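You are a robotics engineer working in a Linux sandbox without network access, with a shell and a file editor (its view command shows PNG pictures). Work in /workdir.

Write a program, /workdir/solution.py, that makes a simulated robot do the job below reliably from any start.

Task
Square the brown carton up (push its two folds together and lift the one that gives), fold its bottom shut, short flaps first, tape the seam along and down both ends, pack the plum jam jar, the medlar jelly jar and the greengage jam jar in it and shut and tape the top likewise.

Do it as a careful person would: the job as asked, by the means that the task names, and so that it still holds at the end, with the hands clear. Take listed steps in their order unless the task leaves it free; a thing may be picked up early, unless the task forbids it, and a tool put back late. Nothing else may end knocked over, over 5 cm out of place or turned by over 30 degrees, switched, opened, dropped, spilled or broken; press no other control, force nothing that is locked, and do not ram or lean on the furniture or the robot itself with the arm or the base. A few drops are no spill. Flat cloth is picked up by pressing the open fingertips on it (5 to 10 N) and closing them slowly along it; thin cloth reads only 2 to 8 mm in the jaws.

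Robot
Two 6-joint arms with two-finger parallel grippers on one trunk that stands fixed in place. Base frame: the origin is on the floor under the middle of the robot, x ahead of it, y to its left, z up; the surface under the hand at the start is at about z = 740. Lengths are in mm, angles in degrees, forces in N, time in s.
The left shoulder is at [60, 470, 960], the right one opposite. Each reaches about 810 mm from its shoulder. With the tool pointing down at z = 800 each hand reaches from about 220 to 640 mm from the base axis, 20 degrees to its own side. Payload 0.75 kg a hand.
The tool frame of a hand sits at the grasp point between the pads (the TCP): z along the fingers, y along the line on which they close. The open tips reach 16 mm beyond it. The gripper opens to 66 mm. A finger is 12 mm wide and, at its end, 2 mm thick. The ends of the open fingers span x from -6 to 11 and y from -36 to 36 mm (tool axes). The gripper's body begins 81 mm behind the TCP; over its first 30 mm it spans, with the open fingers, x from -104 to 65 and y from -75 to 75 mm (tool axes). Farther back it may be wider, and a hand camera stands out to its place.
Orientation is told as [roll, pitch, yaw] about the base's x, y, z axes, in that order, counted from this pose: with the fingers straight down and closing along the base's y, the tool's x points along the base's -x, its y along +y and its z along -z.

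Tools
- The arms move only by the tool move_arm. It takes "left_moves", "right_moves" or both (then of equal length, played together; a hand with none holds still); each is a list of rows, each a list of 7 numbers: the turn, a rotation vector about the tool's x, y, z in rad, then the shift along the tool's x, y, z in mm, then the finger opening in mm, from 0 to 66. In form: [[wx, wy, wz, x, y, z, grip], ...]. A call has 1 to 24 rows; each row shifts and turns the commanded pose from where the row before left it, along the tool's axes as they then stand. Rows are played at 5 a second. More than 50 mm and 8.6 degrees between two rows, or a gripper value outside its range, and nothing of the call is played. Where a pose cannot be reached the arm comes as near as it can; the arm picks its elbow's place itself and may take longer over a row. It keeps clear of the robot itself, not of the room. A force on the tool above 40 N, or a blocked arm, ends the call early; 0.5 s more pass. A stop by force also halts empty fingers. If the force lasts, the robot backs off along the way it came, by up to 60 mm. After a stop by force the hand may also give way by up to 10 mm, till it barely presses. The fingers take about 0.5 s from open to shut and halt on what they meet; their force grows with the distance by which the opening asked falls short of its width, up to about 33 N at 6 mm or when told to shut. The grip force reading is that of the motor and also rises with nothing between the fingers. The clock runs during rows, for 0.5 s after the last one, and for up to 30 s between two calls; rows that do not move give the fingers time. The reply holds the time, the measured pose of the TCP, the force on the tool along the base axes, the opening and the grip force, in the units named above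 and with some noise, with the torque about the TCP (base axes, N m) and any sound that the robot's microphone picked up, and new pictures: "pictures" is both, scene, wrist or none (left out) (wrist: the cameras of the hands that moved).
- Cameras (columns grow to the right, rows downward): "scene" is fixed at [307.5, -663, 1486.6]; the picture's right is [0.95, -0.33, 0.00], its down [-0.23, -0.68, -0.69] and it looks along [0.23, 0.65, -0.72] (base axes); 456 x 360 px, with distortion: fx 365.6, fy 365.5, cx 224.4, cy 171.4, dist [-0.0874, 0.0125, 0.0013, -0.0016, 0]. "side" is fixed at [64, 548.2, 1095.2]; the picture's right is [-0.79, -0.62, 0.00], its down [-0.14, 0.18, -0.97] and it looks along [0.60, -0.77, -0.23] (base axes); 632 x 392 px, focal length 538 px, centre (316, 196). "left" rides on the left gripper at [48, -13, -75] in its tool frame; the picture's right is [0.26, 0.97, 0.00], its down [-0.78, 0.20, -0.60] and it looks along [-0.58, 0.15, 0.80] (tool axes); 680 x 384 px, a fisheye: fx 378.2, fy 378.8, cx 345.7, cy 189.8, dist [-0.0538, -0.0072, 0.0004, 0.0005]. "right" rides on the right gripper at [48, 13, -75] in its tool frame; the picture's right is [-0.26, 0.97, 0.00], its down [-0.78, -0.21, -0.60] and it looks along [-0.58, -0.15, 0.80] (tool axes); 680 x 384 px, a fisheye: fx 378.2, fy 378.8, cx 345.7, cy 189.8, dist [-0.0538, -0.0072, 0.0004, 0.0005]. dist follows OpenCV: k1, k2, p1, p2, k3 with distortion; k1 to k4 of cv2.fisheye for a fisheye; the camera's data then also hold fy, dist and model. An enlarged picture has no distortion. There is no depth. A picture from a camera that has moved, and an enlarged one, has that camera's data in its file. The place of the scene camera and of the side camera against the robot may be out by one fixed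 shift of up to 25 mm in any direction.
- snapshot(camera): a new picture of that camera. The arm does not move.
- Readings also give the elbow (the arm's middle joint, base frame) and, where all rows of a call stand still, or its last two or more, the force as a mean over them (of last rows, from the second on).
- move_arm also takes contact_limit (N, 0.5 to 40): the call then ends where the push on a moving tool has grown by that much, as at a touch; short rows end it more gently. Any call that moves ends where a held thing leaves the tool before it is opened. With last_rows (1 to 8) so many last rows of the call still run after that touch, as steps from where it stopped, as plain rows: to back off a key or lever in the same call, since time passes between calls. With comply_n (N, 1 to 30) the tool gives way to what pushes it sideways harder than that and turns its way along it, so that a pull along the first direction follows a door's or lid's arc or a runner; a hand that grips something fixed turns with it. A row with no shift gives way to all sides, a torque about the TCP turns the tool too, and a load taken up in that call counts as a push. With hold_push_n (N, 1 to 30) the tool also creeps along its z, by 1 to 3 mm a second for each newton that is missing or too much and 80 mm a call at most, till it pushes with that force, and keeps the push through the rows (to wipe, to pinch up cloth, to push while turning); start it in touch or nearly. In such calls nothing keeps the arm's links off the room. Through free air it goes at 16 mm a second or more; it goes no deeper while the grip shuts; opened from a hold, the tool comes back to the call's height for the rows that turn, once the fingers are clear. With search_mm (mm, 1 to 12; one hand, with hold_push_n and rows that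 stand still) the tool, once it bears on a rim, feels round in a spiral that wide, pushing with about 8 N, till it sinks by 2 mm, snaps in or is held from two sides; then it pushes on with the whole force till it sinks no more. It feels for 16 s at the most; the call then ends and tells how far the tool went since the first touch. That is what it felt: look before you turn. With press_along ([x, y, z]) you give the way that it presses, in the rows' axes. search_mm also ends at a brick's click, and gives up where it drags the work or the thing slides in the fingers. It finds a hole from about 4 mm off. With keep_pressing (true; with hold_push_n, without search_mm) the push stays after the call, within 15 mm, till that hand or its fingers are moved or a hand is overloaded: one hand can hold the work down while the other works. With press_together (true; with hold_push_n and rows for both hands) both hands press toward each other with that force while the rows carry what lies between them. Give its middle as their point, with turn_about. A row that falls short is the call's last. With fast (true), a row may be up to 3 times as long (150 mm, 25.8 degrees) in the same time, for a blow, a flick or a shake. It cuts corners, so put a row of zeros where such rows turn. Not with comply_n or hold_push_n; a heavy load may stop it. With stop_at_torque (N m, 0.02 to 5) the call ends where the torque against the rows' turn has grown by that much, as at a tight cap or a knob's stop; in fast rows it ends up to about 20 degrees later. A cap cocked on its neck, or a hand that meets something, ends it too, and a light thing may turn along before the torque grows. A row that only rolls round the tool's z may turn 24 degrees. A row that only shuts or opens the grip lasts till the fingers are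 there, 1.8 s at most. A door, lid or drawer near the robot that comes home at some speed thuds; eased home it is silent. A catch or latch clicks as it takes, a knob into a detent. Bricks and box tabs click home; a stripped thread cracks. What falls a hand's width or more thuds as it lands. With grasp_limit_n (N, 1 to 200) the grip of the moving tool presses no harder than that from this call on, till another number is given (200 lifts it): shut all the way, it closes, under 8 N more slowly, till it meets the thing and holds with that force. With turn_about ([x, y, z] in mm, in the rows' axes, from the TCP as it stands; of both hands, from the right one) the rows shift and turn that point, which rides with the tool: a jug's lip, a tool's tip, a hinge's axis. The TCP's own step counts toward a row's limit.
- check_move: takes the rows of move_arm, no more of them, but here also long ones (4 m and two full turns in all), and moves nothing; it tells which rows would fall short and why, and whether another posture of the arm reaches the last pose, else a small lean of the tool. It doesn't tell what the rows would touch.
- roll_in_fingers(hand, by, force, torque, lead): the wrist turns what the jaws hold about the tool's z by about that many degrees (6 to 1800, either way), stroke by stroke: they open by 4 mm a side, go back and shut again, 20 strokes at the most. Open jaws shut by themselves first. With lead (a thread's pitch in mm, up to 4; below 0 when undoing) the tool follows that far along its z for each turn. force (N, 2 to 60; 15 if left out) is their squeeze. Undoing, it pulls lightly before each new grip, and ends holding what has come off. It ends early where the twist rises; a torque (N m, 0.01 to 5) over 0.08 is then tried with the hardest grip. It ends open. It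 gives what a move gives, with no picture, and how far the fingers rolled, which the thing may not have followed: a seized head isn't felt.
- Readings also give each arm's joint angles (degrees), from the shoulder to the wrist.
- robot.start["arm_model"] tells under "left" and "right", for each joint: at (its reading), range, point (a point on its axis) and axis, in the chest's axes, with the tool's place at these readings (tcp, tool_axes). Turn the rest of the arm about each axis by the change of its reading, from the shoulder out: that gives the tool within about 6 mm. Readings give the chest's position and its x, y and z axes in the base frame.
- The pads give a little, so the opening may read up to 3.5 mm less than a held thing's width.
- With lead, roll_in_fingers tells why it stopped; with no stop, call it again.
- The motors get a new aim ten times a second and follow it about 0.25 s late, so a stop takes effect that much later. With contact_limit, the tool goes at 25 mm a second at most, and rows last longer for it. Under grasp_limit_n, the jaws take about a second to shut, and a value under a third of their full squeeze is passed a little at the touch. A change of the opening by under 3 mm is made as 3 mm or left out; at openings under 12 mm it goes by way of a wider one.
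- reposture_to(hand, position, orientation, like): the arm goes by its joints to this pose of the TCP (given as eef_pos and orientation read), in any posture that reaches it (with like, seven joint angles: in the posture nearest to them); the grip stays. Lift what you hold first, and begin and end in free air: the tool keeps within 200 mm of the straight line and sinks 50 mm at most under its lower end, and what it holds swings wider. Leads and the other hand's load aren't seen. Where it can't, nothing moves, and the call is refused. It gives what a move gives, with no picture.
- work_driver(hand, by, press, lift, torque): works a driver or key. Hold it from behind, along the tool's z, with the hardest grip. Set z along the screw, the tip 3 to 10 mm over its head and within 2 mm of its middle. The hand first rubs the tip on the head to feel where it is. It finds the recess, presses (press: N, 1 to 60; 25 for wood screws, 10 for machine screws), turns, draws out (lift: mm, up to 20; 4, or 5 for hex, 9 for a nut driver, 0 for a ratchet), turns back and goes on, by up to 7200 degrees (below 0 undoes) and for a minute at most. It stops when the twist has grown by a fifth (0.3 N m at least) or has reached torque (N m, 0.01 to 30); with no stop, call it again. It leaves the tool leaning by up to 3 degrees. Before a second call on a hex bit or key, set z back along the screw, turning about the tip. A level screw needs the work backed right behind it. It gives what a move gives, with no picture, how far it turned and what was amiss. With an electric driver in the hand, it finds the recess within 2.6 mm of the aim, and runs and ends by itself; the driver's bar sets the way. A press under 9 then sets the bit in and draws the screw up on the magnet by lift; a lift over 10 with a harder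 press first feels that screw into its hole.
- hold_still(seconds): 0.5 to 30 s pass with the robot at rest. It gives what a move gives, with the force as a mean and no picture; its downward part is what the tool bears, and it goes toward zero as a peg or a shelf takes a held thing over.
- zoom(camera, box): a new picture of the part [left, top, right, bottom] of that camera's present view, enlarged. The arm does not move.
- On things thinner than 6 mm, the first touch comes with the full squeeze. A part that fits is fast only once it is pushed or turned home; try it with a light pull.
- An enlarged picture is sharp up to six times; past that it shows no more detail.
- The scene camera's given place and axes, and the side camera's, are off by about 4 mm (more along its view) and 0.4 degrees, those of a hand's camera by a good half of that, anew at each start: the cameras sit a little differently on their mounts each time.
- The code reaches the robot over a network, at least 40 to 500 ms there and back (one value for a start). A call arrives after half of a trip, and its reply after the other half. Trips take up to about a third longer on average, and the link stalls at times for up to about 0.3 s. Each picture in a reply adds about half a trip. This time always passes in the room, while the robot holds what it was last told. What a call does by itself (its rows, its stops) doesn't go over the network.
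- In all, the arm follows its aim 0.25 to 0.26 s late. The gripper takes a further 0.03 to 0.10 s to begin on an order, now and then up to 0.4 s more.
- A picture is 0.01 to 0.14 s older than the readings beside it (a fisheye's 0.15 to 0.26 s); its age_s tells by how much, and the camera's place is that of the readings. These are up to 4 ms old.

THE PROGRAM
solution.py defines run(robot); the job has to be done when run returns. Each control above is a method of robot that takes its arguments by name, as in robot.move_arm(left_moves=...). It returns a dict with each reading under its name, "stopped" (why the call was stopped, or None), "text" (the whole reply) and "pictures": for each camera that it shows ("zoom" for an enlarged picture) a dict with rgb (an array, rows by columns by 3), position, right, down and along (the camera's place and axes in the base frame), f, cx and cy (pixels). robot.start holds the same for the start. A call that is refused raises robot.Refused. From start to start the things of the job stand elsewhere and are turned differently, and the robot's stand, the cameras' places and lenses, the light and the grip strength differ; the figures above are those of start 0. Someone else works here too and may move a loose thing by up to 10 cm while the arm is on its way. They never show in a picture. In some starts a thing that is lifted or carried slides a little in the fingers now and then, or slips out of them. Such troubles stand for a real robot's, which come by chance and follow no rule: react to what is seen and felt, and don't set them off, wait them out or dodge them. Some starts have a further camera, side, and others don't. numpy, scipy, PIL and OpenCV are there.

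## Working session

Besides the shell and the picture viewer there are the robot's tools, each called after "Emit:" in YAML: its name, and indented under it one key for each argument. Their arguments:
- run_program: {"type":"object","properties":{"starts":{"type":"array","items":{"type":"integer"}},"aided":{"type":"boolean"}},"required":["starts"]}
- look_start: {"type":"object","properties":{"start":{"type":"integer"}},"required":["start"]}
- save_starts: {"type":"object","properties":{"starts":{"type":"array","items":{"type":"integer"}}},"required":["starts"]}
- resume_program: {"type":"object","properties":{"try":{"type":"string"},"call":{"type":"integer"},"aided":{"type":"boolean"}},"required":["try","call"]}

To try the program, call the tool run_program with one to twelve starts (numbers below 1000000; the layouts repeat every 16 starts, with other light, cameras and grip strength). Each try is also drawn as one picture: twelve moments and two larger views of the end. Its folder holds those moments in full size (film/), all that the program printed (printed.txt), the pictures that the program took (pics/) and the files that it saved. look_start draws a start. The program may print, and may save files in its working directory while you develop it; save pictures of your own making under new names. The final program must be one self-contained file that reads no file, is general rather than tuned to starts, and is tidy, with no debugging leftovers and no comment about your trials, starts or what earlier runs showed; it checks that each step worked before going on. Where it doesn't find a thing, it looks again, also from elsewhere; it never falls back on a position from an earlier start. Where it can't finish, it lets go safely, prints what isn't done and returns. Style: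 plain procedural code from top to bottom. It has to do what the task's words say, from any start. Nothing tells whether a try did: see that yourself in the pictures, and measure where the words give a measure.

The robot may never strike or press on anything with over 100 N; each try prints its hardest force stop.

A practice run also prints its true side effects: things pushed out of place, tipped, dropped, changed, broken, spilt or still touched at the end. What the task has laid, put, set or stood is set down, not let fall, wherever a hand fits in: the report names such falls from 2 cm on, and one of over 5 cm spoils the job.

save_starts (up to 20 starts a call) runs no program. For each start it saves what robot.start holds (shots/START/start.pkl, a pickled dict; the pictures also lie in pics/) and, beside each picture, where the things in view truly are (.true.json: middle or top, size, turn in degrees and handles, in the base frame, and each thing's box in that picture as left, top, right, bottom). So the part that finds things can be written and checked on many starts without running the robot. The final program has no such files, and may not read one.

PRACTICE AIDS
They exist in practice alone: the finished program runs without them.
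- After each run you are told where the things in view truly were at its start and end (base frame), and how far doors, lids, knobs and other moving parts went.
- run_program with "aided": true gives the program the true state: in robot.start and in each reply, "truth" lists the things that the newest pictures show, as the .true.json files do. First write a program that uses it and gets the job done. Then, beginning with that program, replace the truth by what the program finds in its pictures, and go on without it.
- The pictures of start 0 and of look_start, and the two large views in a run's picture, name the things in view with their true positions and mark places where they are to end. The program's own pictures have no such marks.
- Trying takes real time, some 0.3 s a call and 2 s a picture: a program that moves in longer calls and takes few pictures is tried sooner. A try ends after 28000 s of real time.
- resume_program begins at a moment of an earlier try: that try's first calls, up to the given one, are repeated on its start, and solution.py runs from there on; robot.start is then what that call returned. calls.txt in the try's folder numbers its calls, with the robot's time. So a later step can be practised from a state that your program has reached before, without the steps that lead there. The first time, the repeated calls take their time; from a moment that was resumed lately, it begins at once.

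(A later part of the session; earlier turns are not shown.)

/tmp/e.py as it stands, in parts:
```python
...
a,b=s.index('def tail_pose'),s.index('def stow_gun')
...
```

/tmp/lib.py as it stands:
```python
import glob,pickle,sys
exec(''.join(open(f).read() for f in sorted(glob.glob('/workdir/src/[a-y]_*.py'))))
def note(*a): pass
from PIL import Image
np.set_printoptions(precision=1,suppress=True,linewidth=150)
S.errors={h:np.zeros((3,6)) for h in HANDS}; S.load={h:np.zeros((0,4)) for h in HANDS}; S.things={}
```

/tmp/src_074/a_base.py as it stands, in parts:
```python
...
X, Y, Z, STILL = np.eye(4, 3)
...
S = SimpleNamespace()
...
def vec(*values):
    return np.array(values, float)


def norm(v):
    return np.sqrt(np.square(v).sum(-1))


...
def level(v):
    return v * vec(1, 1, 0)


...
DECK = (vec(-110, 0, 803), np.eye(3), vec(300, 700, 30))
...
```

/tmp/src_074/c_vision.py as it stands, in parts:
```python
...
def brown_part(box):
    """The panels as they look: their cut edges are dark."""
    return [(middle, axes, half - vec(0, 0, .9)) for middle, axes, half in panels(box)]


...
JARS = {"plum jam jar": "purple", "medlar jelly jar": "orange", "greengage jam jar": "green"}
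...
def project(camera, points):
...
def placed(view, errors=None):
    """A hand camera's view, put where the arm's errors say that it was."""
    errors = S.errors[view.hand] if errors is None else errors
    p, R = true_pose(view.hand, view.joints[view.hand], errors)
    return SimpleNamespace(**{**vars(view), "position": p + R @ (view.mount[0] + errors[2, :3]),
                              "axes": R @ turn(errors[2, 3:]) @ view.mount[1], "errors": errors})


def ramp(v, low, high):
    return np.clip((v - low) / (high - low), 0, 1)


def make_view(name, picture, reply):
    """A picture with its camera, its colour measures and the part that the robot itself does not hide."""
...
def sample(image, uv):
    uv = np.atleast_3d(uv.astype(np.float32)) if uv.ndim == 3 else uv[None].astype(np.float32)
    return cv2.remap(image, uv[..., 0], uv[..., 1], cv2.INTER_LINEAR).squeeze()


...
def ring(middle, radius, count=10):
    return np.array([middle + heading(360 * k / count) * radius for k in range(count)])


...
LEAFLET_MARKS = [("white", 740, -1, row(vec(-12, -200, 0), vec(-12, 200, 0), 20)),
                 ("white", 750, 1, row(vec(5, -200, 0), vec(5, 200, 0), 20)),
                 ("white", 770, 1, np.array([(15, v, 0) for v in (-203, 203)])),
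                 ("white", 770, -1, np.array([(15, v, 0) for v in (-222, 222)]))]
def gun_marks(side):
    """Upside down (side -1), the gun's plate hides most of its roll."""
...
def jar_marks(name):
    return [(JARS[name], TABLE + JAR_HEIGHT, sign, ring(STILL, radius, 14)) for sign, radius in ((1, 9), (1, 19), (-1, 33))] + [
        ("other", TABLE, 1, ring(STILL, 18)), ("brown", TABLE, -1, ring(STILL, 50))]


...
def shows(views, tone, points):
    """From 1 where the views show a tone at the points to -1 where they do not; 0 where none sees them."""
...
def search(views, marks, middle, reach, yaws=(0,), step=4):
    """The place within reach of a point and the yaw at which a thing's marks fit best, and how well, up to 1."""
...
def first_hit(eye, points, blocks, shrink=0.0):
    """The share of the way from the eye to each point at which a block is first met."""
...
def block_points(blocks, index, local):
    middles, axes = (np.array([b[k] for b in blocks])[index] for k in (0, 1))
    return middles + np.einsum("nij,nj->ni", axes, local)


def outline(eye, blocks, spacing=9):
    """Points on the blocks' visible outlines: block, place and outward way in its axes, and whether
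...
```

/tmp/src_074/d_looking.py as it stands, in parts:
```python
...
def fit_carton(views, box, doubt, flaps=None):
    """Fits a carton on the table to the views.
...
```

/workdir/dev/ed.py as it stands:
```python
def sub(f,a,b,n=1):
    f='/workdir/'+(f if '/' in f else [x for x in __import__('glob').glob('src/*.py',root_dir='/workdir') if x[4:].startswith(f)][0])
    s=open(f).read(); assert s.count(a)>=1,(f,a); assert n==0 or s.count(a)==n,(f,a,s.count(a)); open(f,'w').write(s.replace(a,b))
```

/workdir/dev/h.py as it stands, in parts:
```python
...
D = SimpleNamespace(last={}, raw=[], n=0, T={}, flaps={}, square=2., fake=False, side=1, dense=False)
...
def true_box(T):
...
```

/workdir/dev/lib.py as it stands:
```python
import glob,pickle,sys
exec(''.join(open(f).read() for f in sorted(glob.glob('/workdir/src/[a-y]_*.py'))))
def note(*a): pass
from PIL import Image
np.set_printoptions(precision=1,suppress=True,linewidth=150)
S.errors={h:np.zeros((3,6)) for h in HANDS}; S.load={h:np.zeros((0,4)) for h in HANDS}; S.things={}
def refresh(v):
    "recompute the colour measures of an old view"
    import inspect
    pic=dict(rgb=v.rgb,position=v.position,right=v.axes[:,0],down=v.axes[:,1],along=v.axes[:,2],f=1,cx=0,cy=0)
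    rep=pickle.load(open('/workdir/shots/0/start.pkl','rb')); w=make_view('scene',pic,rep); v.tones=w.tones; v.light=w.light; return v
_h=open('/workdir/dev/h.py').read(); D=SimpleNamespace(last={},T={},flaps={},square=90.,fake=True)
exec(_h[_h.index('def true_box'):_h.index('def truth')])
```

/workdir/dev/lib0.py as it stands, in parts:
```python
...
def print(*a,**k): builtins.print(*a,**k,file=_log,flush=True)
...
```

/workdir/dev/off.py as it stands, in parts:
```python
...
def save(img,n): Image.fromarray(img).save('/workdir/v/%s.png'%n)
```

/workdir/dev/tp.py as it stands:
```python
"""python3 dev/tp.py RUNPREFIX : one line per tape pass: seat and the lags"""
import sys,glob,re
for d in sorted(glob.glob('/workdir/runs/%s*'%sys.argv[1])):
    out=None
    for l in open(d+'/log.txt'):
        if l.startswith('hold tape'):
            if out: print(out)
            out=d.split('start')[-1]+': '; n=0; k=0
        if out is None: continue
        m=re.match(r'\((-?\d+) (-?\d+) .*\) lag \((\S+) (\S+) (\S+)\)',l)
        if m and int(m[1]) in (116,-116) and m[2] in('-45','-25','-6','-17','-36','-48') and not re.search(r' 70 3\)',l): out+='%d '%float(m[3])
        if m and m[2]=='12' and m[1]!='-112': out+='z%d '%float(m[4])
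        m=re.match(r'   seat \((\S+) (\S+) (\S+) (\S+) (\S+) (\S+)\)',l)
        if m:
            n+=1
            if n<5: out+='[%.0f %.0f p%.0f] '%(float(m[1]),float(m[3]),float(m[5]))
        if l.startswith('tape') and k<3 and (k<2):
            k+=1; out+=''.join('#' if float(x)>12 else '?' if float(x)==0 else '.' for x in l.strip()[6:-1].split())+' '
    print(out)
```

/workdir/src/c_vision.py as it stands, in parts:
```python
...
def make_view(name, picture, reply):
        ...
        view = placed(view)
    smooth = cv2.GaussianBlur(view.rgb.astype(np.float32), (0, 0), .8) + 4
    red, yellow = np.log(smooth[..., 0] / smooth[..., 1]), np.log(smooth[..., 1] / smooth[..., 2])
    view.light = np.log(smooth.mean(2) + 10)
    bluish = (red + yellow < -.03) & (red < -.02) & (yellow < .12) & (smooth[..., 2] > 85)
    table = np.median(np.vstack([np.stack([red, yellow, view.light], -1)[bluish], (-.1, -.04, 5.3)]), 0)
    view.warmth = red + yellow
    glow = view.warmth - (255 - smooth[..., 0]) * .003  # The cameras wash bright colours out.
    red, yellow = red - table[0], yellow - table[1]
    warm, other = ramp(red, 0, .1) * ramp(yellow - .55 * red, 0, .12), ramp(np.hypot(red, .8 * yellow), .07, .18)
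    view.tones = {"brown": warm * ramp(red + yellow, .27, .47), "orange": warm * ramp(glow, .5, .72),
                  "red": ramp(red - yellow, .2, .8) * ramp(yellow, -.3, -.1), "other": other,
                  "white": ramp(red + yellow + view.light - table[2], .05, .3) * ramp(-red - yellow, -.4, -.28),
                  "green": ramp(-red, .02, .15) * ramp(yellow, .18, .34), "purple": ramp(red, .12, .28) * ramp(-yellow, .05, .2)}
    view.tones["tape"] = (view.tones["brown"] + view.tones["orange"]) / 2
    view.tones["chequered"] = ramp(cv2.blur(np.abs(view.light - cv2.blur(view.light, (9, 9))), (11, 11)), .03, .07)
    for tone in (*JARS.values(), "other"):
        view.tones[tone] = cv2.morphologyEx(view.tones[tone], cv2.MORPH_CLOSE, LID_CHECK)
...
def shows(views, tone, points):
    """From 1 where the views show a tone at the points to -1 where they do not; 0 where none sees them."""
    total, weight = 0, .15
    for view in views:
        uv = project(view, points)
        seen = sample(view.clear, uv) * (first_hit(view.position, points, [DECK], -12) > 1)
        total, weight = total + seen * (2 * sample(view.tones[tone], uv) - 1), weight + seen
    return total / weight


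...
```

View /workdir/v/a.png

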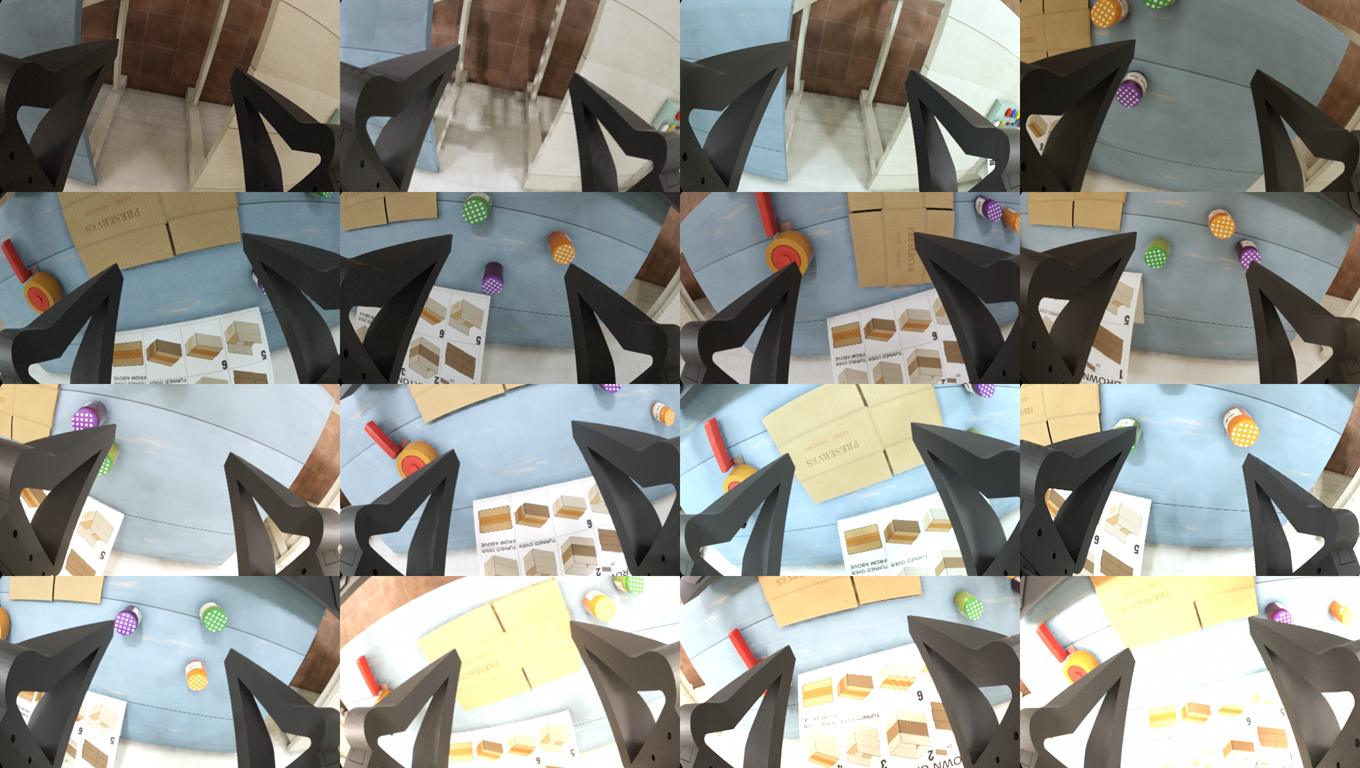

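```bash
cd /workdir; cat > /tmp/r.py <<'E'
exec(open('/workdir/dev/lib.py').read())
def load(d,n):
    name,pic,rep,T,err,box,caller=pickle.load(open('/workdir/runs/%s/v%03d.pkl'%(d,n),'rb')); S.errors=err; return make_view(name,pic,rep),box
rows=[]
for n in (2,3,20,22):
    v,box=load('074_start15',n); t=np.stack([v.tones[k] for k in('orange','brown','other')],-1)*255*(v.clear[...,None]*.7+.3); im=v.rgb.copy()
    if n>10:
        B=brown_part(box); i,l,o,rim=outline(v.position,B)
        for u,r in zip(project(v,block_points(B,i,l)),rim): cv2.circle(im,tuple(u.astype(int)),1,(255,0,0) if r else (0,0,255),-1)
    rows.append(np.vstack([im,t.astype(np.uint8)]))
Image.fromarray(np.hstack(rows)).resize((1904,538)).save('v/a.png')
err=pickle.load(open('/workdir/runs/074_start15/v017.pkl','rb'))[4]
V=[load('074_start15',n)[0] for n in range(1,17)]; S.errors=err; V=[placed(v) for v in V]
for name,p in (('medlar jelly jar',(442,321)),('greengage jam jar',(529,125)),('plum jam jar',(423,109))):
    q,_,sc=search(V,jar_marks(name),vec(*p,0),20); print(name,q,sc,[round(float(s*shows(V,t,q+pts+Z*z).mean()),2) for t,z,s,pts in jar_marks(name)])
    print([round(float(shows([v],JARS[name],q+ring(STILL,12)+Z*804).mean()),1) for v in V])
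E
python3 /tmp/r.py
```

```text
medlar jelly jar [450. 317.   0.] 0.25636405 [-0.48, -0.69, 0.73, 0.96, 0.82]
[0.0, 0.9, 0.0, 0.0, 0.0, 0.0, 0.0, 0.0, 0.0, 0.0, -0.9, 0.0, -0.9, 0.0, 0.0, -0.9]
greengage jam jar [529. 121.   0.] 0.476242 [0.16, 0.1, 0.61, 0.63, 0.88]
[0.9, 0.0, 0.0, 0.0, 0.0, 0.5, 0.0, 0.0, 0.0, 0.9, -0.5, 0.0, 0.0, -0.8, -0.2, 0.0]
plum jam jar [423. 105.   0.] 0.62327373 [0.49, 0.49, 0.63, 0.81, 0.82]
[0.9, 0.9, 0.0, 0.1, 0.0, 0.0, 0.0, 0.0, 0.2, 0.0, -0.9, 0.2, 0.0, 0.9, 0.0, 0.9]
```

View /workdir/v/a.png

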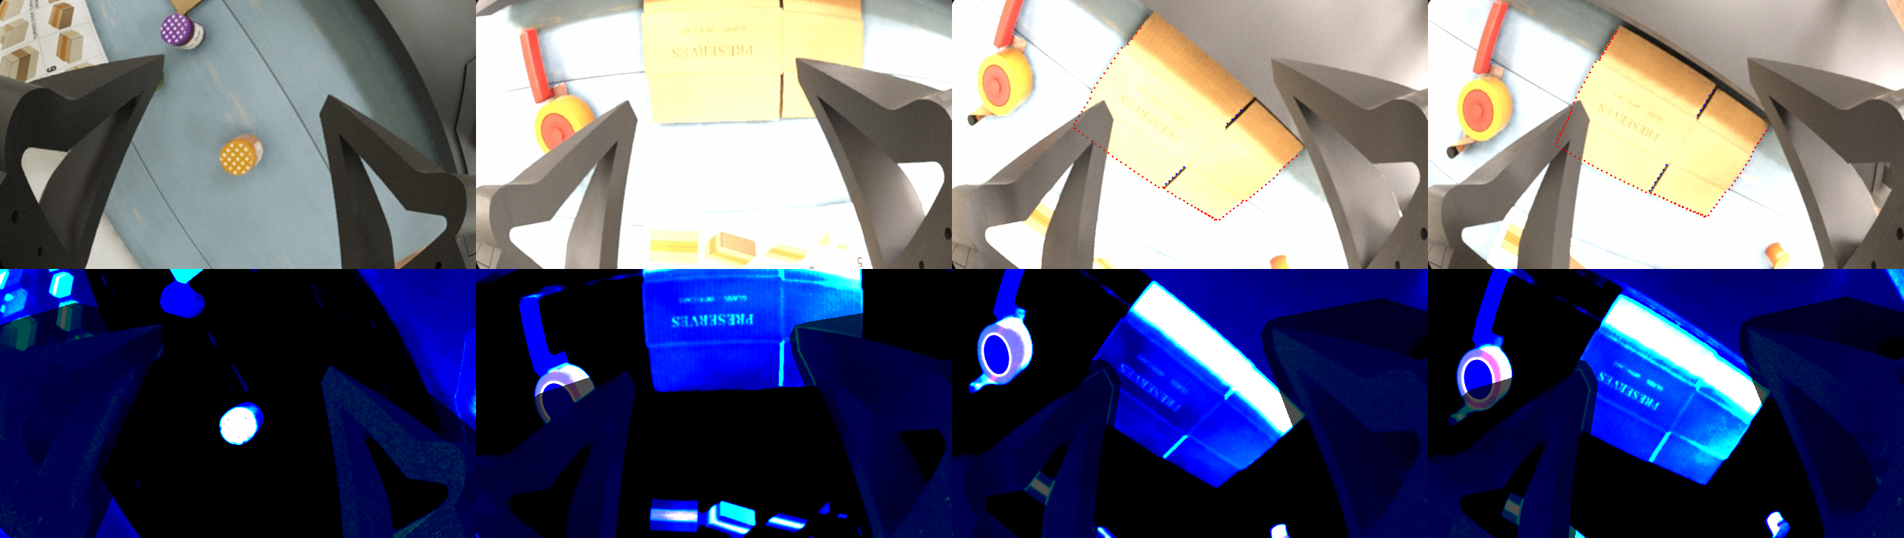

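```bash
cd /workdir; cat > dev/ev.py <<'E'
"""python3 dev/ev.py RUNPREFIX : survey fits and the first search redone offline with the present sources"""
exec(open('/workdir/dev/lib.py').read())
from multiprocessing import Pool
def one(d):
    R=[pickle.load(open(f,'rb')) for f in sorted(glob.glob(d+'/v*.pkl'))]; sh=[]; er=[]
    for a,b in zip(R,R[1:]):
        if a[-1]==b[-1]=='survey' and a[0]=='left' and b[0]=='right' and len(sh)<12:
            S.errors=a[4]; V=[make_view(*x[:3]) for x in (a,b)]; D.flaps={}; t=true_box({t['name']:t for x in (a,b) for t in x[3] or []})
            if t is None: continue
            box,s=fit_carton(V,t,8); sh.append(s); er.append(box.middle-t.middle)
    k=[i for i,x in enumerate(R) if x[-1]=='locate_jar' or x[-1]=='survey'][0]; S.errors=R[k][4]; V=[make_view(*x[:3]) for x in R[:k] if x[-1] in('overview','calibration_views')][:16]
    T={t['name']:t for x in R[:k] for t in x[3] or []}; o=''
    for n in JARS: p,_,s=search(V,jar_marks(n),vec(450,150,0),330); o+=' %.2f/%.0f'%(s,norm(level(p-T[n]['centre'])))
    p,y,s=search(V,gun_marks(1),vec(440,-480,0),260,range(0,360,4)); o+=' gun %.2f/%.0f'%(s,norm(level(p-T['red tape gun']['centre'])))
    p,y,s=search(V,LEAFLET_MARKS,vec(650,-150,0),240,range(-30,31,2),5); o+=' leaf %.2f %s %.0f'%(s,(p-T['leaflet']['centre'])[:2].round(),y-T['leaflet']['yaw']-90) if 'leaflet' in T else ''
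    return '%s share min %.2f mean %.2f spread %.1f |%s'%(d.split('/')[-1],min(sh),np.mean(sh),norm(er-np.median(er,0)).mean(),o)
with Pool(8) as P: print('\n'.join(P.map(one,[d for p in sys.argv[1:] for d in sorted(glob.glob('/workdir/runs/%s*'%p))])))
E
time OMP_NUM_THREADS=1 python3 dev/ev.py 074 071_start0 071_start6 071_start27; cat > /tmp/e.py <<'E'
exec(open('/workdir/dev/ed.py').read())
sub('c_','''    red, yellow = red - table[0], yellow - table[1]
''','''    burnt = ramp(smooth, 246, 256)  # What a channel has lost where it is at its top is guessed from the others.
    yellow = yellow * (1 + .6 * burnt[..., 1])
    red, yellow = np.maximum(red, red + (.55 * yellow - red) * burnt[..., 0]) - table[0], yellow - table[1]
''')
sub('c_','''        seen = sample(view.clear, uv) * (first_hit(view.position, points, [DECK], -12) > 1)
''','''        seen = sample(view.clear, uv) * (first_hit(view.position, points, [DECK], -12) > 1)
        seen = seen * np.minimum(500 / norm(points - view.position), 1) ** 4
''')
E
python3 /tmp/e.py; OMP_NUM_THREADS=1 python3 dev/ev.py 074 071_start0 071_start6 071_start27
```

```text
Still running in the background as job /tmp/bash_jobs.1000/1cf558baa259 (pid 6597).
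```

```bash
cat /tmp/bash_jobs.1000/1cf558baa259/stdout /tmp/bash_jobs.1000/1cf558baa259/stderr; nproc; ps aux --sort=-%cpu | head -5 | cut -c1-150
```

```text
2
USER       PID %CPU %MEM    VSZ   RSS TTY      STAT START   TIME COMMAND
```

```bash
kill -- -$(cat /tmp/bash_jobs.1000/1cf558baa259/pid); cd /workdir; grep -c burnt src/c_vision.py; df -h /workdir | tail -1; python3 - <<'E'
s=open('/workdir/dev/ev.py').read()
s=s.replace("for f in sorted(glob.glob(d+'/v*.pkl'))]","for f in sorted(glob.glob(d+'/v*.pkl'))[:130]]").replace('Pool(8)','Pool(2,maxtasksperchild=1)').replace('len(sh)<12','len(sh)<8').replace("for d in sorted(glob.glob('/workdir/runs/%s*'%p))])","for d in sorted(glob.glob('/workdir/runs/%s*'%p))],1)")
open('/workdir/dev/ev.py','w').write(s)
E
time OMP_NUM_THREADS=1 timeout 250 python3 dev/ev.py 074 071_start0 071_start6 071_start27; cat > /tmp/e.py <<'E'
exec(open('/workdir/dev/ed.py').read())
sub('c_','''    red, yellow = red - table[0], yellow - table[1]
''','''    burnt = ramp(smooth, 246, 256)  # What a channel has lost where it is at its top is guessed from the others.
    yellow = yellow * (1 + .6 * burnt[..., 1])
    red, yellow = np.maximum(red, red + (.55 * yellow - red) * burnt[..., 0]) - table[0], yellow - table[1]
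''')
sub('c_','''        seen = sample(view.clear, uv) * (first_hit(view.position, points, [DECK], -12) > 1)
''','''        seen = sample(view.clear, uv) * (first_hit(view.position, points, [DECK], -12) > 1)
        seen = seen * np.minimum(500 / norm(points - view.position), 1) ** 4
''')
E
python3 /tmp/e.py; OMP_NUM_THREADS=1 timeout 250 python3 dev/ev.py 074 071_start0 071_start6 071_start27
```

```text
0
/dev/vda        252G  8.5G   73G  11% /
074_start10 share min 0.85 mean 0.93 spread 1.1 | 0.82/1 0.50/6 0.74/5 gun 0.64/9
074_start12 share min 0.79 mean 0.90 spread 1.1 | 0.80/4 0.76/4 0.76/5 gun 0.56/6 leaf 0.90 [-89.  32.] -1
074_start14 share min 0.83 mean 0.95 spread 1.0 | 0.57/3 0.60/7 0.83/5 gun 0.63/11 leaf 0.94 [-92.   6.] 0
074_start15 share min 0.46 mean 0.57 spread 0.9 | 0.61/4 0.35/449 0.51/3 gun 0.42/6 leaf 0.62 [-94.   0.] -2
074_start2 share min 0.79 mean 0.94 spread 1.3 | 0.85/2 0.46/6 0.82/1 gun 0.53/7 leaf 0.96 [-93.  11.] 1
074_start23 share min 0.90 mean 0.96 spread 2.0 | 0.72/6 0.52/13 0.86/4 gun 0.76/11 leaf 0.97 [-106.  -10.] 1
074_start3 share min 0.77 mean 0.85 spread 1.8 | 0.52/13 0.71/5 0.80/6 gun 0.54/12
074_start5 share min 0.85 mean 0.96 spread 2.2 | 0.70/13 0.70/12 0.84/8 gun 0.50/11
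074_start8 share min 0.98 mean 0.99 spread 0.6 | 0.85/2 0.46/3 0.54/4 gun 0.62/4 leaf 0.97 [-94.  -1.] 1
071_start0 share min 0.79 mean 0.92 spread 1.1 | 0.86/5 0.71/11 0.79/13 gun 0.67/4
071_start6 share min 0.75 mean 0.88 spread 1.5 | 0.71/9 0.60/9 0.74/10 gun 0.62/11 leaf 0.98 [-105.  -13.] 0
071_start27 share min 0.77 mean 0.87 spread 1.7 | 0.66/5 0.78/2 0.83/0 gun 0.51/5
074_start10 share min 0.85 mean 0.93 spread 1.1 | 0.84/1 0.53/6 0.79/5 gun 0.69/9
074_start12 share min 0.80 mean 0.91 spread 1.1 | 0.80/4 0.76/4 0.79/8 gun 0.56/6 leaf 0.84 [-89.  32.] -1
074_start14 share min 0.83 mean 0.95 spread 1.0 | 0.72/1 0.70/1 0.87/5 gun 0.69/11 leaf 0.92 [-92.   6.] 0
074_start15 share min 0.96 mean 0.98 spread 0.8 | 0.60/4 0.35/7 0.57/3 gun 0.46/6 leaf 0.60 [-94.   0.] -2
074_start2 share min 0.79 mean 0.94 spread 1.3 | 0.85/2 0.57/3 0.82/1 gun 0.58/3 leaf 0.94 [-93.  11.] 1
074_start23 share min 0.90 mean 0.96 spread 2.0 | 0.79/2 0.53/13 0.86/4 gun 0.81/11 leaf 0.95 [-106.  -10.] 1
074_start3 share min 0.77 mean 0.85 spread 1.8 | 0.63/13 0.72/5 0.83/6 gun 0.58/12
074_start5 share min 0.85 mean 0.96 spread 2.2 | 0.71/13 0.67/16 0.86/8 gun 0.55/11
074_start8 share min 0.98 mean 0.99 spread 0.6 | 0.85/2 0.61/3 0.73/2 gun 0.67/4 leaf 0.91 [-94.   4.] -1
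071_start0 share min 0.79 mean 0.92 spread 1.1 | 0.86/5 0.71/11 0.78/17 gun 0.65/4
071_start6 share min 0.75 mean 0.88 spread 1.5 | 0.77/9 0.65/9 0.75/10 gun 0.72/11 leaf 0.96 [-105.  -13.] 0
071_start27 share min 0.77 mean 0.87 spread 1.7 | 0.73/5 0.78/2 0.83/4 gun 0.57/6
real	0m52.400s
user	1m35.868s
sys	0m3.082s
```

```bash
cd /workdir; grep -B4 -A2 "hand is blocked" runs/074_start8/log.txt | cut -c1-170 | head -26; for s in 2 3 5 8 10 12 14; do grep -h "^follow" runs/074_start$s/log.txt | tr '\n' ' '; echo; done | cut -c1-250; python3 dev/tp.py 074
```

```text
survey 0.99 C (246 -264 746) yaw -90 up (57 0 0) sq 2.1 
  is C (245 -263 746) yaw -90 up (57 0 -0) sq 2 
touch (753 1.8 27)
STOP stopped in row 4 (right hand): the force on the tool passed its limit at 42 N (the readings are from after the stop); the commanded pose is now the measured one
TROUBLE place_flat_carton a hand is blocked t 333.8
survey 0.99 C (247 -264 746) yaw -91 up (57 -1 0) sq 2.6 
  is C (245 -262 746) yaw -90 up (57 -0 -0) sq 2 
survey 0.99 C (248 -264 746) yaw -91 up (57 -1 0) sq 2.2 
  is C (245 -262 746) yaw -90 up (57 -0 -0) sq 2 
touch (753 1.5 28)
STOP stopped in row 3 (right hand): the force on the tool passed its limit at 45 N (the readings are from after the stop); the commanded pose is now the measured one
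TROUBLE place_flat_carton a hand is blocked t 387.7
survey 0.99 C (247 -267 745) yaw -92 up (57 -2 0) sq 2.2 
  is C (246 -265 746) yaw -91 up (57 -1 -0) sq 2 
survey 0.99 C (246 -267 745) yaw -92 up (57 -2 0) sq 2.3 
  is C (246 -265 746) yaw -91 up (57 -1 -0) sq 2 
touch (753 1.6 24)
STOP stopped in row 5 (right hand): the force on the tool passed its limit at 40 N (the readings are from after the stop); the commanded pose is now the measured one
TROUBLE place_flat_carton a hand is blocked t 439.2
survey 0.98 C (254 -258 745) yaw -92 up (57 -2 0) sq 2.2 
  is C (251 -258 746) yaw -92 up (57 -2 -0) sq 2 
follow 0.89 (-6 -6.8 0.16) (-0.35 0.24 -7) follow 0.18 (-8.6 1.7 0.67) (-0.5 0.3 1.9) follow 0.98 (0.31 -2.2 0.1) (-0.16 0.27 -0.95) follow 0.85 (-24 -11.8 -1) (0.02 -0.09 -0.51) 
follow 1 (-7 2.1 -0.24) (0.07 0.09 -2.9) follow 0 (-2.6 -0.66 -0.07) (0 -0.13 1.3) follow 1 (2.2 -1.1 0.28) (0.05 -0.08 -3.9) follow 0.59 (-6.6 -4.1 0.3) (-0.1 0.24 1.1) 
follow 1 (-9.2 -6.7 0.1) (-0.29 0.26 -6.2) follow 0.15 (0.81 0.85 0.13) (0.03 0.11 -0.24) follow 1 (4.8 1.8 0.19) (-0.05 0.2 -2) follow 0.83 (-7.9 -5.5 0.84) (0.36 0.2 1.6) 
follow 1 (-6.9 -5.7 0.08) (-0.11 0.02 -2.3) follow 0.18 (-6.5 2.9 -0.08) (0.51 -0.26 -1.5) follow 1 (4 -1.3 0.16) (-0.04 -0.08 -1.5) follow 0.88 (-3.5 -5.8 0.07) (0.64 0.11 0.27) 
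follow 1 (-6.9 -5 0.06) (-0.28 0.3 -6.1) follow 0.16 (-4.8 2.3 0.24) (0.17 0.07 1.1) follow 1 (5.6 1.2 0.17) (-0.03 0.01 -2.3) follow 0.96 (-3.3 -4.5 1) (0.41 -0.08 0.49) 
follow 0.95 (-0.52 -7.1 0.26) (-0.45 0.25 -6.6) follow 0 (-3.8 0.31 -0.06) (0.03 -0.17 2.1) follow 0.96 (6.6 1.3 0.09) (-0.19 0.12 -2.9) follow 0.9 (-11.8 -10.6 -0.14) (0.29 -0.16 0.69) 
follow 1 (-3.1 -4.1 0.07) (-0.2 0.14 -2.3) follow 0.74 (-18.4 -11.3 1.5) (-0.21 0.18 2) follow 1 (0.7 -2.9 0.15) (-0.08 0.03 -1.5) follow 0.85 (-5.6 -5.7 1.5) (-0.57 0.57 0.8) 
10: [-2 -1 p-2] [-4 -1 p-3] 1 3 2 [-1 -1 p-1] z-1 [-1 -1 p0] z0 z1 z1 4 5 0 -4 ######## ##########??? 
10: [0 -1 p-1] [-1 -1 p-1] 2 3 2 [2 -1 p1] z-2 [2 -1 p2] z-1 z3 z1 1 4 -2 -4 ######## ##########??? 
12: [-1 -1 p-1] [-1 -0 p-1] 4 6 6 [0 -0 p1] z-2 [0 -0 p2] z0 z4 z3 3 5 -1 -3 ######## ############# 
12: [-2 -1 p-2] [-2 -1 p-2] 6 6 5 [-0 -0 p0] z-2 [-0 -1 p1] z-1 z3 z1 0 6 1 -3 ######## ##########??? 
12: [-0 -1 p-1] [-0 -1 p-1] 10 11 10 [1 -2 p1] z0 [1 -1 p3] z-3 z4 z2 4 11 5 2 ######## ##########??? 
14: [-3 -1 p-2] [-1 -1 p-2] 0 3 3 [1 -0 p0] z2 [0 -0 p2] z2 z2 z3 3 5 -2 -6 ######## ############# 
14: [-3 -1 p-2] [-2 -1 p-2] 3 4 4 [1 -0 p-1] z0 [1 -1 p-0] z2 z1 z3 4 6 2 -1 ######## ##########??? 
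None
2: [-1 -2 p-1] [-2 -1 p-1] 6 7 3 [2 1 p-1] z-1 [2 1 p-1] z-1 z2 z0 2 4 -5 -6 ######## ############# 
2: [-6 13 p-6] [-5 17 p-10] 1 1 -3 [-4 18 p-12] z-1 [-4 18 p-13] z3 z4 z3 1 1 1 0 ######## ##########??? 
2: [-2 -3 p-1] [-3 -2 p-2] 4 6 3 [-1 -1 p-1] z-1 [-0 -1 p-0] z-2 z2 z0 5 8 4 4 ######## ##########??? 
23: [-4 3 p-4] [-3 2 p-5] 1 1 0 [-1 4 p-4] z-3 [0 4 p-3] z3 z4 z2 1 1 -2 -4 ######## .############ 
23: [-1 0 p-2] [-0 -1 p-2] 2 4 1 [1 -1 p1] z3 [2 -0 p4] z2 z2 z3 5 9 2 -3 ######## .#########??? 
23: [-2 0 p-3] [-2 -0 p-3] -1 -2 -2 [1 0 p-1] z2 [1 1 p2] z1 z3 z1 1 4 1 -1 ######## .#########??? 
23: [-3 -1 p-2] [-2 -2 p-2] 3 5 3 [1 -2 p-0] z-1 [1 -1 p1] z-1 z-1 z0 6 9 7 5 ######## ##########??? 
3: [-2 -1 p-2] [-2 1 p-2] ........ ?....... 
3: [0 -1 p-1] [-0 0 p-1] 9 10 8 [1 3 p-0] z0 [1 3 p0] z-1 z4 z3 -3 0 -3 -6 ######## ##########??? 
3: [-3 -1 p-2] [-3 1 p-2] 7 8 7 [-1 2 p-1] z-1 [-2 0 p0] z2 z4 z3 3 8 5 3 ######## ##########??? 
5: [-2 -3 p-1] [-1 -3 p-1] 3 5 3 [1 -2 p0] z-2 [1 -2 p1] z-2 z1 z-1 0 3 -4 -6 ######## ############# 
5: [-2 -3 p-1] [-2 -2 p-1] 4 5 5 [1 -2 p0] z-3 [1 -2 p1] z-2 z2 z0 3 7 -2 -4 ######## ##########??? 
5: [-1 -2 p-1] [-1 -1 p-0] 4 6 3 [2 -1 p1] z-2 [2 -2 p2] z-3 z1 z-1 4 7 1 -1 ######## ##########??? 
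8: [-2 -0 p-2] [-1 -0 p-1] 4 6 4 [2 -1 p-1] z2 [2 -0 p-1] z2 z3 z2 -3 -1 -6 -6 ######## ..########### 
8: [-4 -1 p-2] [-1 3 p-3] 5 5 2 [0 4 p-3] z2 [0 4 p-3] z2 z3 z0 1 3 0 -2 ######## ##########??? 
8: [-4 -1 p-2] [-3 2 p-3] 4 4 1 [-1 2 p-3] z-2 [1 1 p-1] z2 z2 z1 -2 5 3 -1 ######## ##########??? 
```

```bash
cd /workdir; for s in 2 5 8 12 23; do echo == $s; awk '/^tape/{b=b "\n" $0} /^survey/{b=""} /TROUBLE tape_seam the tape/{print b; b=""}' runs/074_start$s/log.txt | awk 'NF' | python3 -c "
import sys
print(' '.join(''.join('#' if float(x)>12 else '?' if float(x)==0 else '.' for x in l.strip()[6:-1].split()) for l in sys.stdin))"; done; grep -A3 "^follow" runs/074_start2/log.txt | cut -c1-150 | sed -n '9,20p'; sed -n '/^def drag/,/^def open/p' src/d_up.py
```

```text
== 2
######## ##########??? ???????###... ????????##... ?????#####...
== 5
######## ##########??? ????????###.. ???????####.. ?????..####..
== 8
######## ..########### ..##########? ..#########?? ..########???
== 12
######## ##########??? ????????####. ????????####. ?????..#####.
== 23
######## .############ .##########?? .#########??? .#########??? ######## .#########??? ????######### .#######????? .######?????? ######## .#########??? ????######### .#####??????? .#####???????
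follow 0.98 (0.31 -2.2 0.1) (-0.16 0.27 -0.95)
  is C (358 -111 790) yaw 152 up (0 0 57) sq 87 lb:90 fb:90 lt:84 bb:90 rb:90 rt:95
left long C (352 -114 790) yaw 153 up (0 0 57) sq 87 lb:90 fb:90 lt:89 ft:3 bb:90 rb:90 bt:82 rt:98 L (-5 -4 3) (8 3 13) 66 R (-5 -6 -11) (1 -2 12) 40
follow 0.85 (-24 -11.8 -1) (0.02 -0.09 -0.51)
  is C (334 -122 790) yaw 152 up (0 0 57) sq 87 lb:90 fb:90 lt:90 bb:90 rb:90 bt:90 rt:92
right long C (355 -109 790) yaw 153 up (0 0 57) sq 87 lb:90 fb:90 lt:90 ft:90 bb:90 rb:90 bt:83 rt:90 L (0 -1 2) (-1 -1 4) 66 R (0 2 2) (2 4 12) 0
survey 1 C (358 -107 790) yaw 154 up (0 -0 57) sq 88 fb:90 bb:90 lb:90 rb:90 ft:48 bt:53 lt:88 rt:86
def drag_carton(spots, place, swing):
    """Slides the lying carton to a place and turns it, under the fingertips of the hands that press on its spots."""
    box = S.box
    steps = [(level(box.middle) + (place - level(box.middle)) * t, swing * t) for t in np.linspace(0, 1, 7)]
    flattened = WIDTH * sin(box.square) * (box.square < 60)
    axes, surface = {}, {hand: TABLE + 10 + WIDTH * sin(box.square) - flattened for hand in spots}

    def pose(hand, tool, middle, angle, height=0):
        return middle + turn(Z * angle) @ spots[hand] + Z * (surface[hand] + height), tool

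    def all_at(step, height=0, force=0):
        return {hand: (pose(hand, axes[hand], *step, height), 30, -Z * force) for hand in spots}

    rest(OTHER[next(iter(spots))])
    for hand in spots:
        outward = unit(level(SHOULDER[hand] - box.middle))
        choices = [leaning(outward, 9, heading(camera * -SIDE[hand])) for camera in range(0, 181, 30)]
        ways = [[pose(hand, tool, *steps[0], flattened + 55)] + [pose(hand, tool, *step) for step in steps[::2]] for tool in choices]
        number, q = posture(hand, ways, 30, but=["carton"], spare=4)
        axes[hand] = choices[number]
        travel(hand, q, 30)
    glide(all_at(steps[0], flattened + 10))
    settle(*spots)
    glide(all_at(steps[0], 6), speed=5)
    surface.update(touch_down(*spots))
    force_through(*[all_at(step, 0, 8) for step in steps + steps[-1:] * 2], speed=8)
    truth("dragged")  #D
    slacken(*spots)
    glide(all_at(steps[-1], 5), all_at(steps[-1], flattened + 55))
    put_carton(flat_carton(*place[:2], azimuth(box.axes[:, 0]) + swing))
    S.maybe = lying_shapes()
    survey()


def lying_shapes():
    return [flat_carton(*S.box.middle[:2], azimuth(S.box.axes[:, 0]), square) for square in (90, 70, 45, 20, 2)]


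def centre_carton():
    """Brings the lying carton between the arms, with the fold that gives on the right."""
    place = vec(np.clip(S.back - 132, 350, 405), -55, 0)
    for _ in range(9):
        box, swing = S.box, wrap(-90 - azimuth(S.box.axes[:, 0]))
        off = norm((box.middle - place) * vec(1, .5, 0))
        if off < 10 and abs(swing) < 4 or box.square > 15 and off < 55 and abs(swing) < 15:
            return
        if off > 40 or abs(swing) < 4:
            drag_carton({"right": box.axes @ vec(45, 20, 0)}, place, 0)
        else:
            swing = np.clip(swing, -45, 45)
            spot = heading(90 - swing / 2)
            spot = spot * min(125, 1 / np.abs(spot @ box.axes / vec(150, 98, 1)).max())
            drag_carton({"left": spot, "right": -spot}, place, swing)
    raise Trouble("the flat carton does not slide")


def place_flat_carton():
    survey()
    centre_carton()
    sight_flat_carton(8 + S.tries)


def open_carton(tilt, force):
```

```bash
cd /workdir; grep -h -A1 "^touch" runs/074_start{2,3,5,8,10,12,14,23}/log.txt | grep -v "^--" | paste - - | grep -v "STOP" | grep dragged | sed -E 's/up \([^)]*\) sq [0-9.]+//; s/dragged C//' | grep -v ") (7" | cut -c1-120 | head -14
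```

```text
touch (753 9 7.5)	 (401 -61 747) yaw -77   L (-2 -1 -4) (1 -0 0) 66 R (1 -0 0) (-1 -8 9) 31
touch (753 4.9 13.7)	 (404 -61 747) yaw -87   L (-2 2 -2) (0 -1 0) 66 R (0 -1 1) (-0 -7 12) 30
touch (750 6.3 22)	 (405 -60 747) yaw -84   L (-5 -0 -1) (1 -1 1) 66 R (-1 1 -1) (-2 -3 9) 30
touch (753 1.9 21)	 (397 -53 747) yaw -87   L (-3 2 -0) (1 -0 1) 66 R (0 1 -0) (-5 -7 13) 30
touch (754 10.1 13.9)	 (409 -59 747) yaw -103   L (-6 3 0) (1 0 -0) 66 R (-0 0 -1) (0 -8 10) 30
touch (753 2.3 16.4)	 (396 -60 747) yaw -76   L (-2 -1 2) (1 0 1) 66 R (0 1 -1) (-6 -8 12) 31
touch (751 7.6 11.5)	 (422 -63 747) yaw -126   L (-1 5 -1) (0 0 0) 66 R (-0 1 2) (0 -5 7) 30
```

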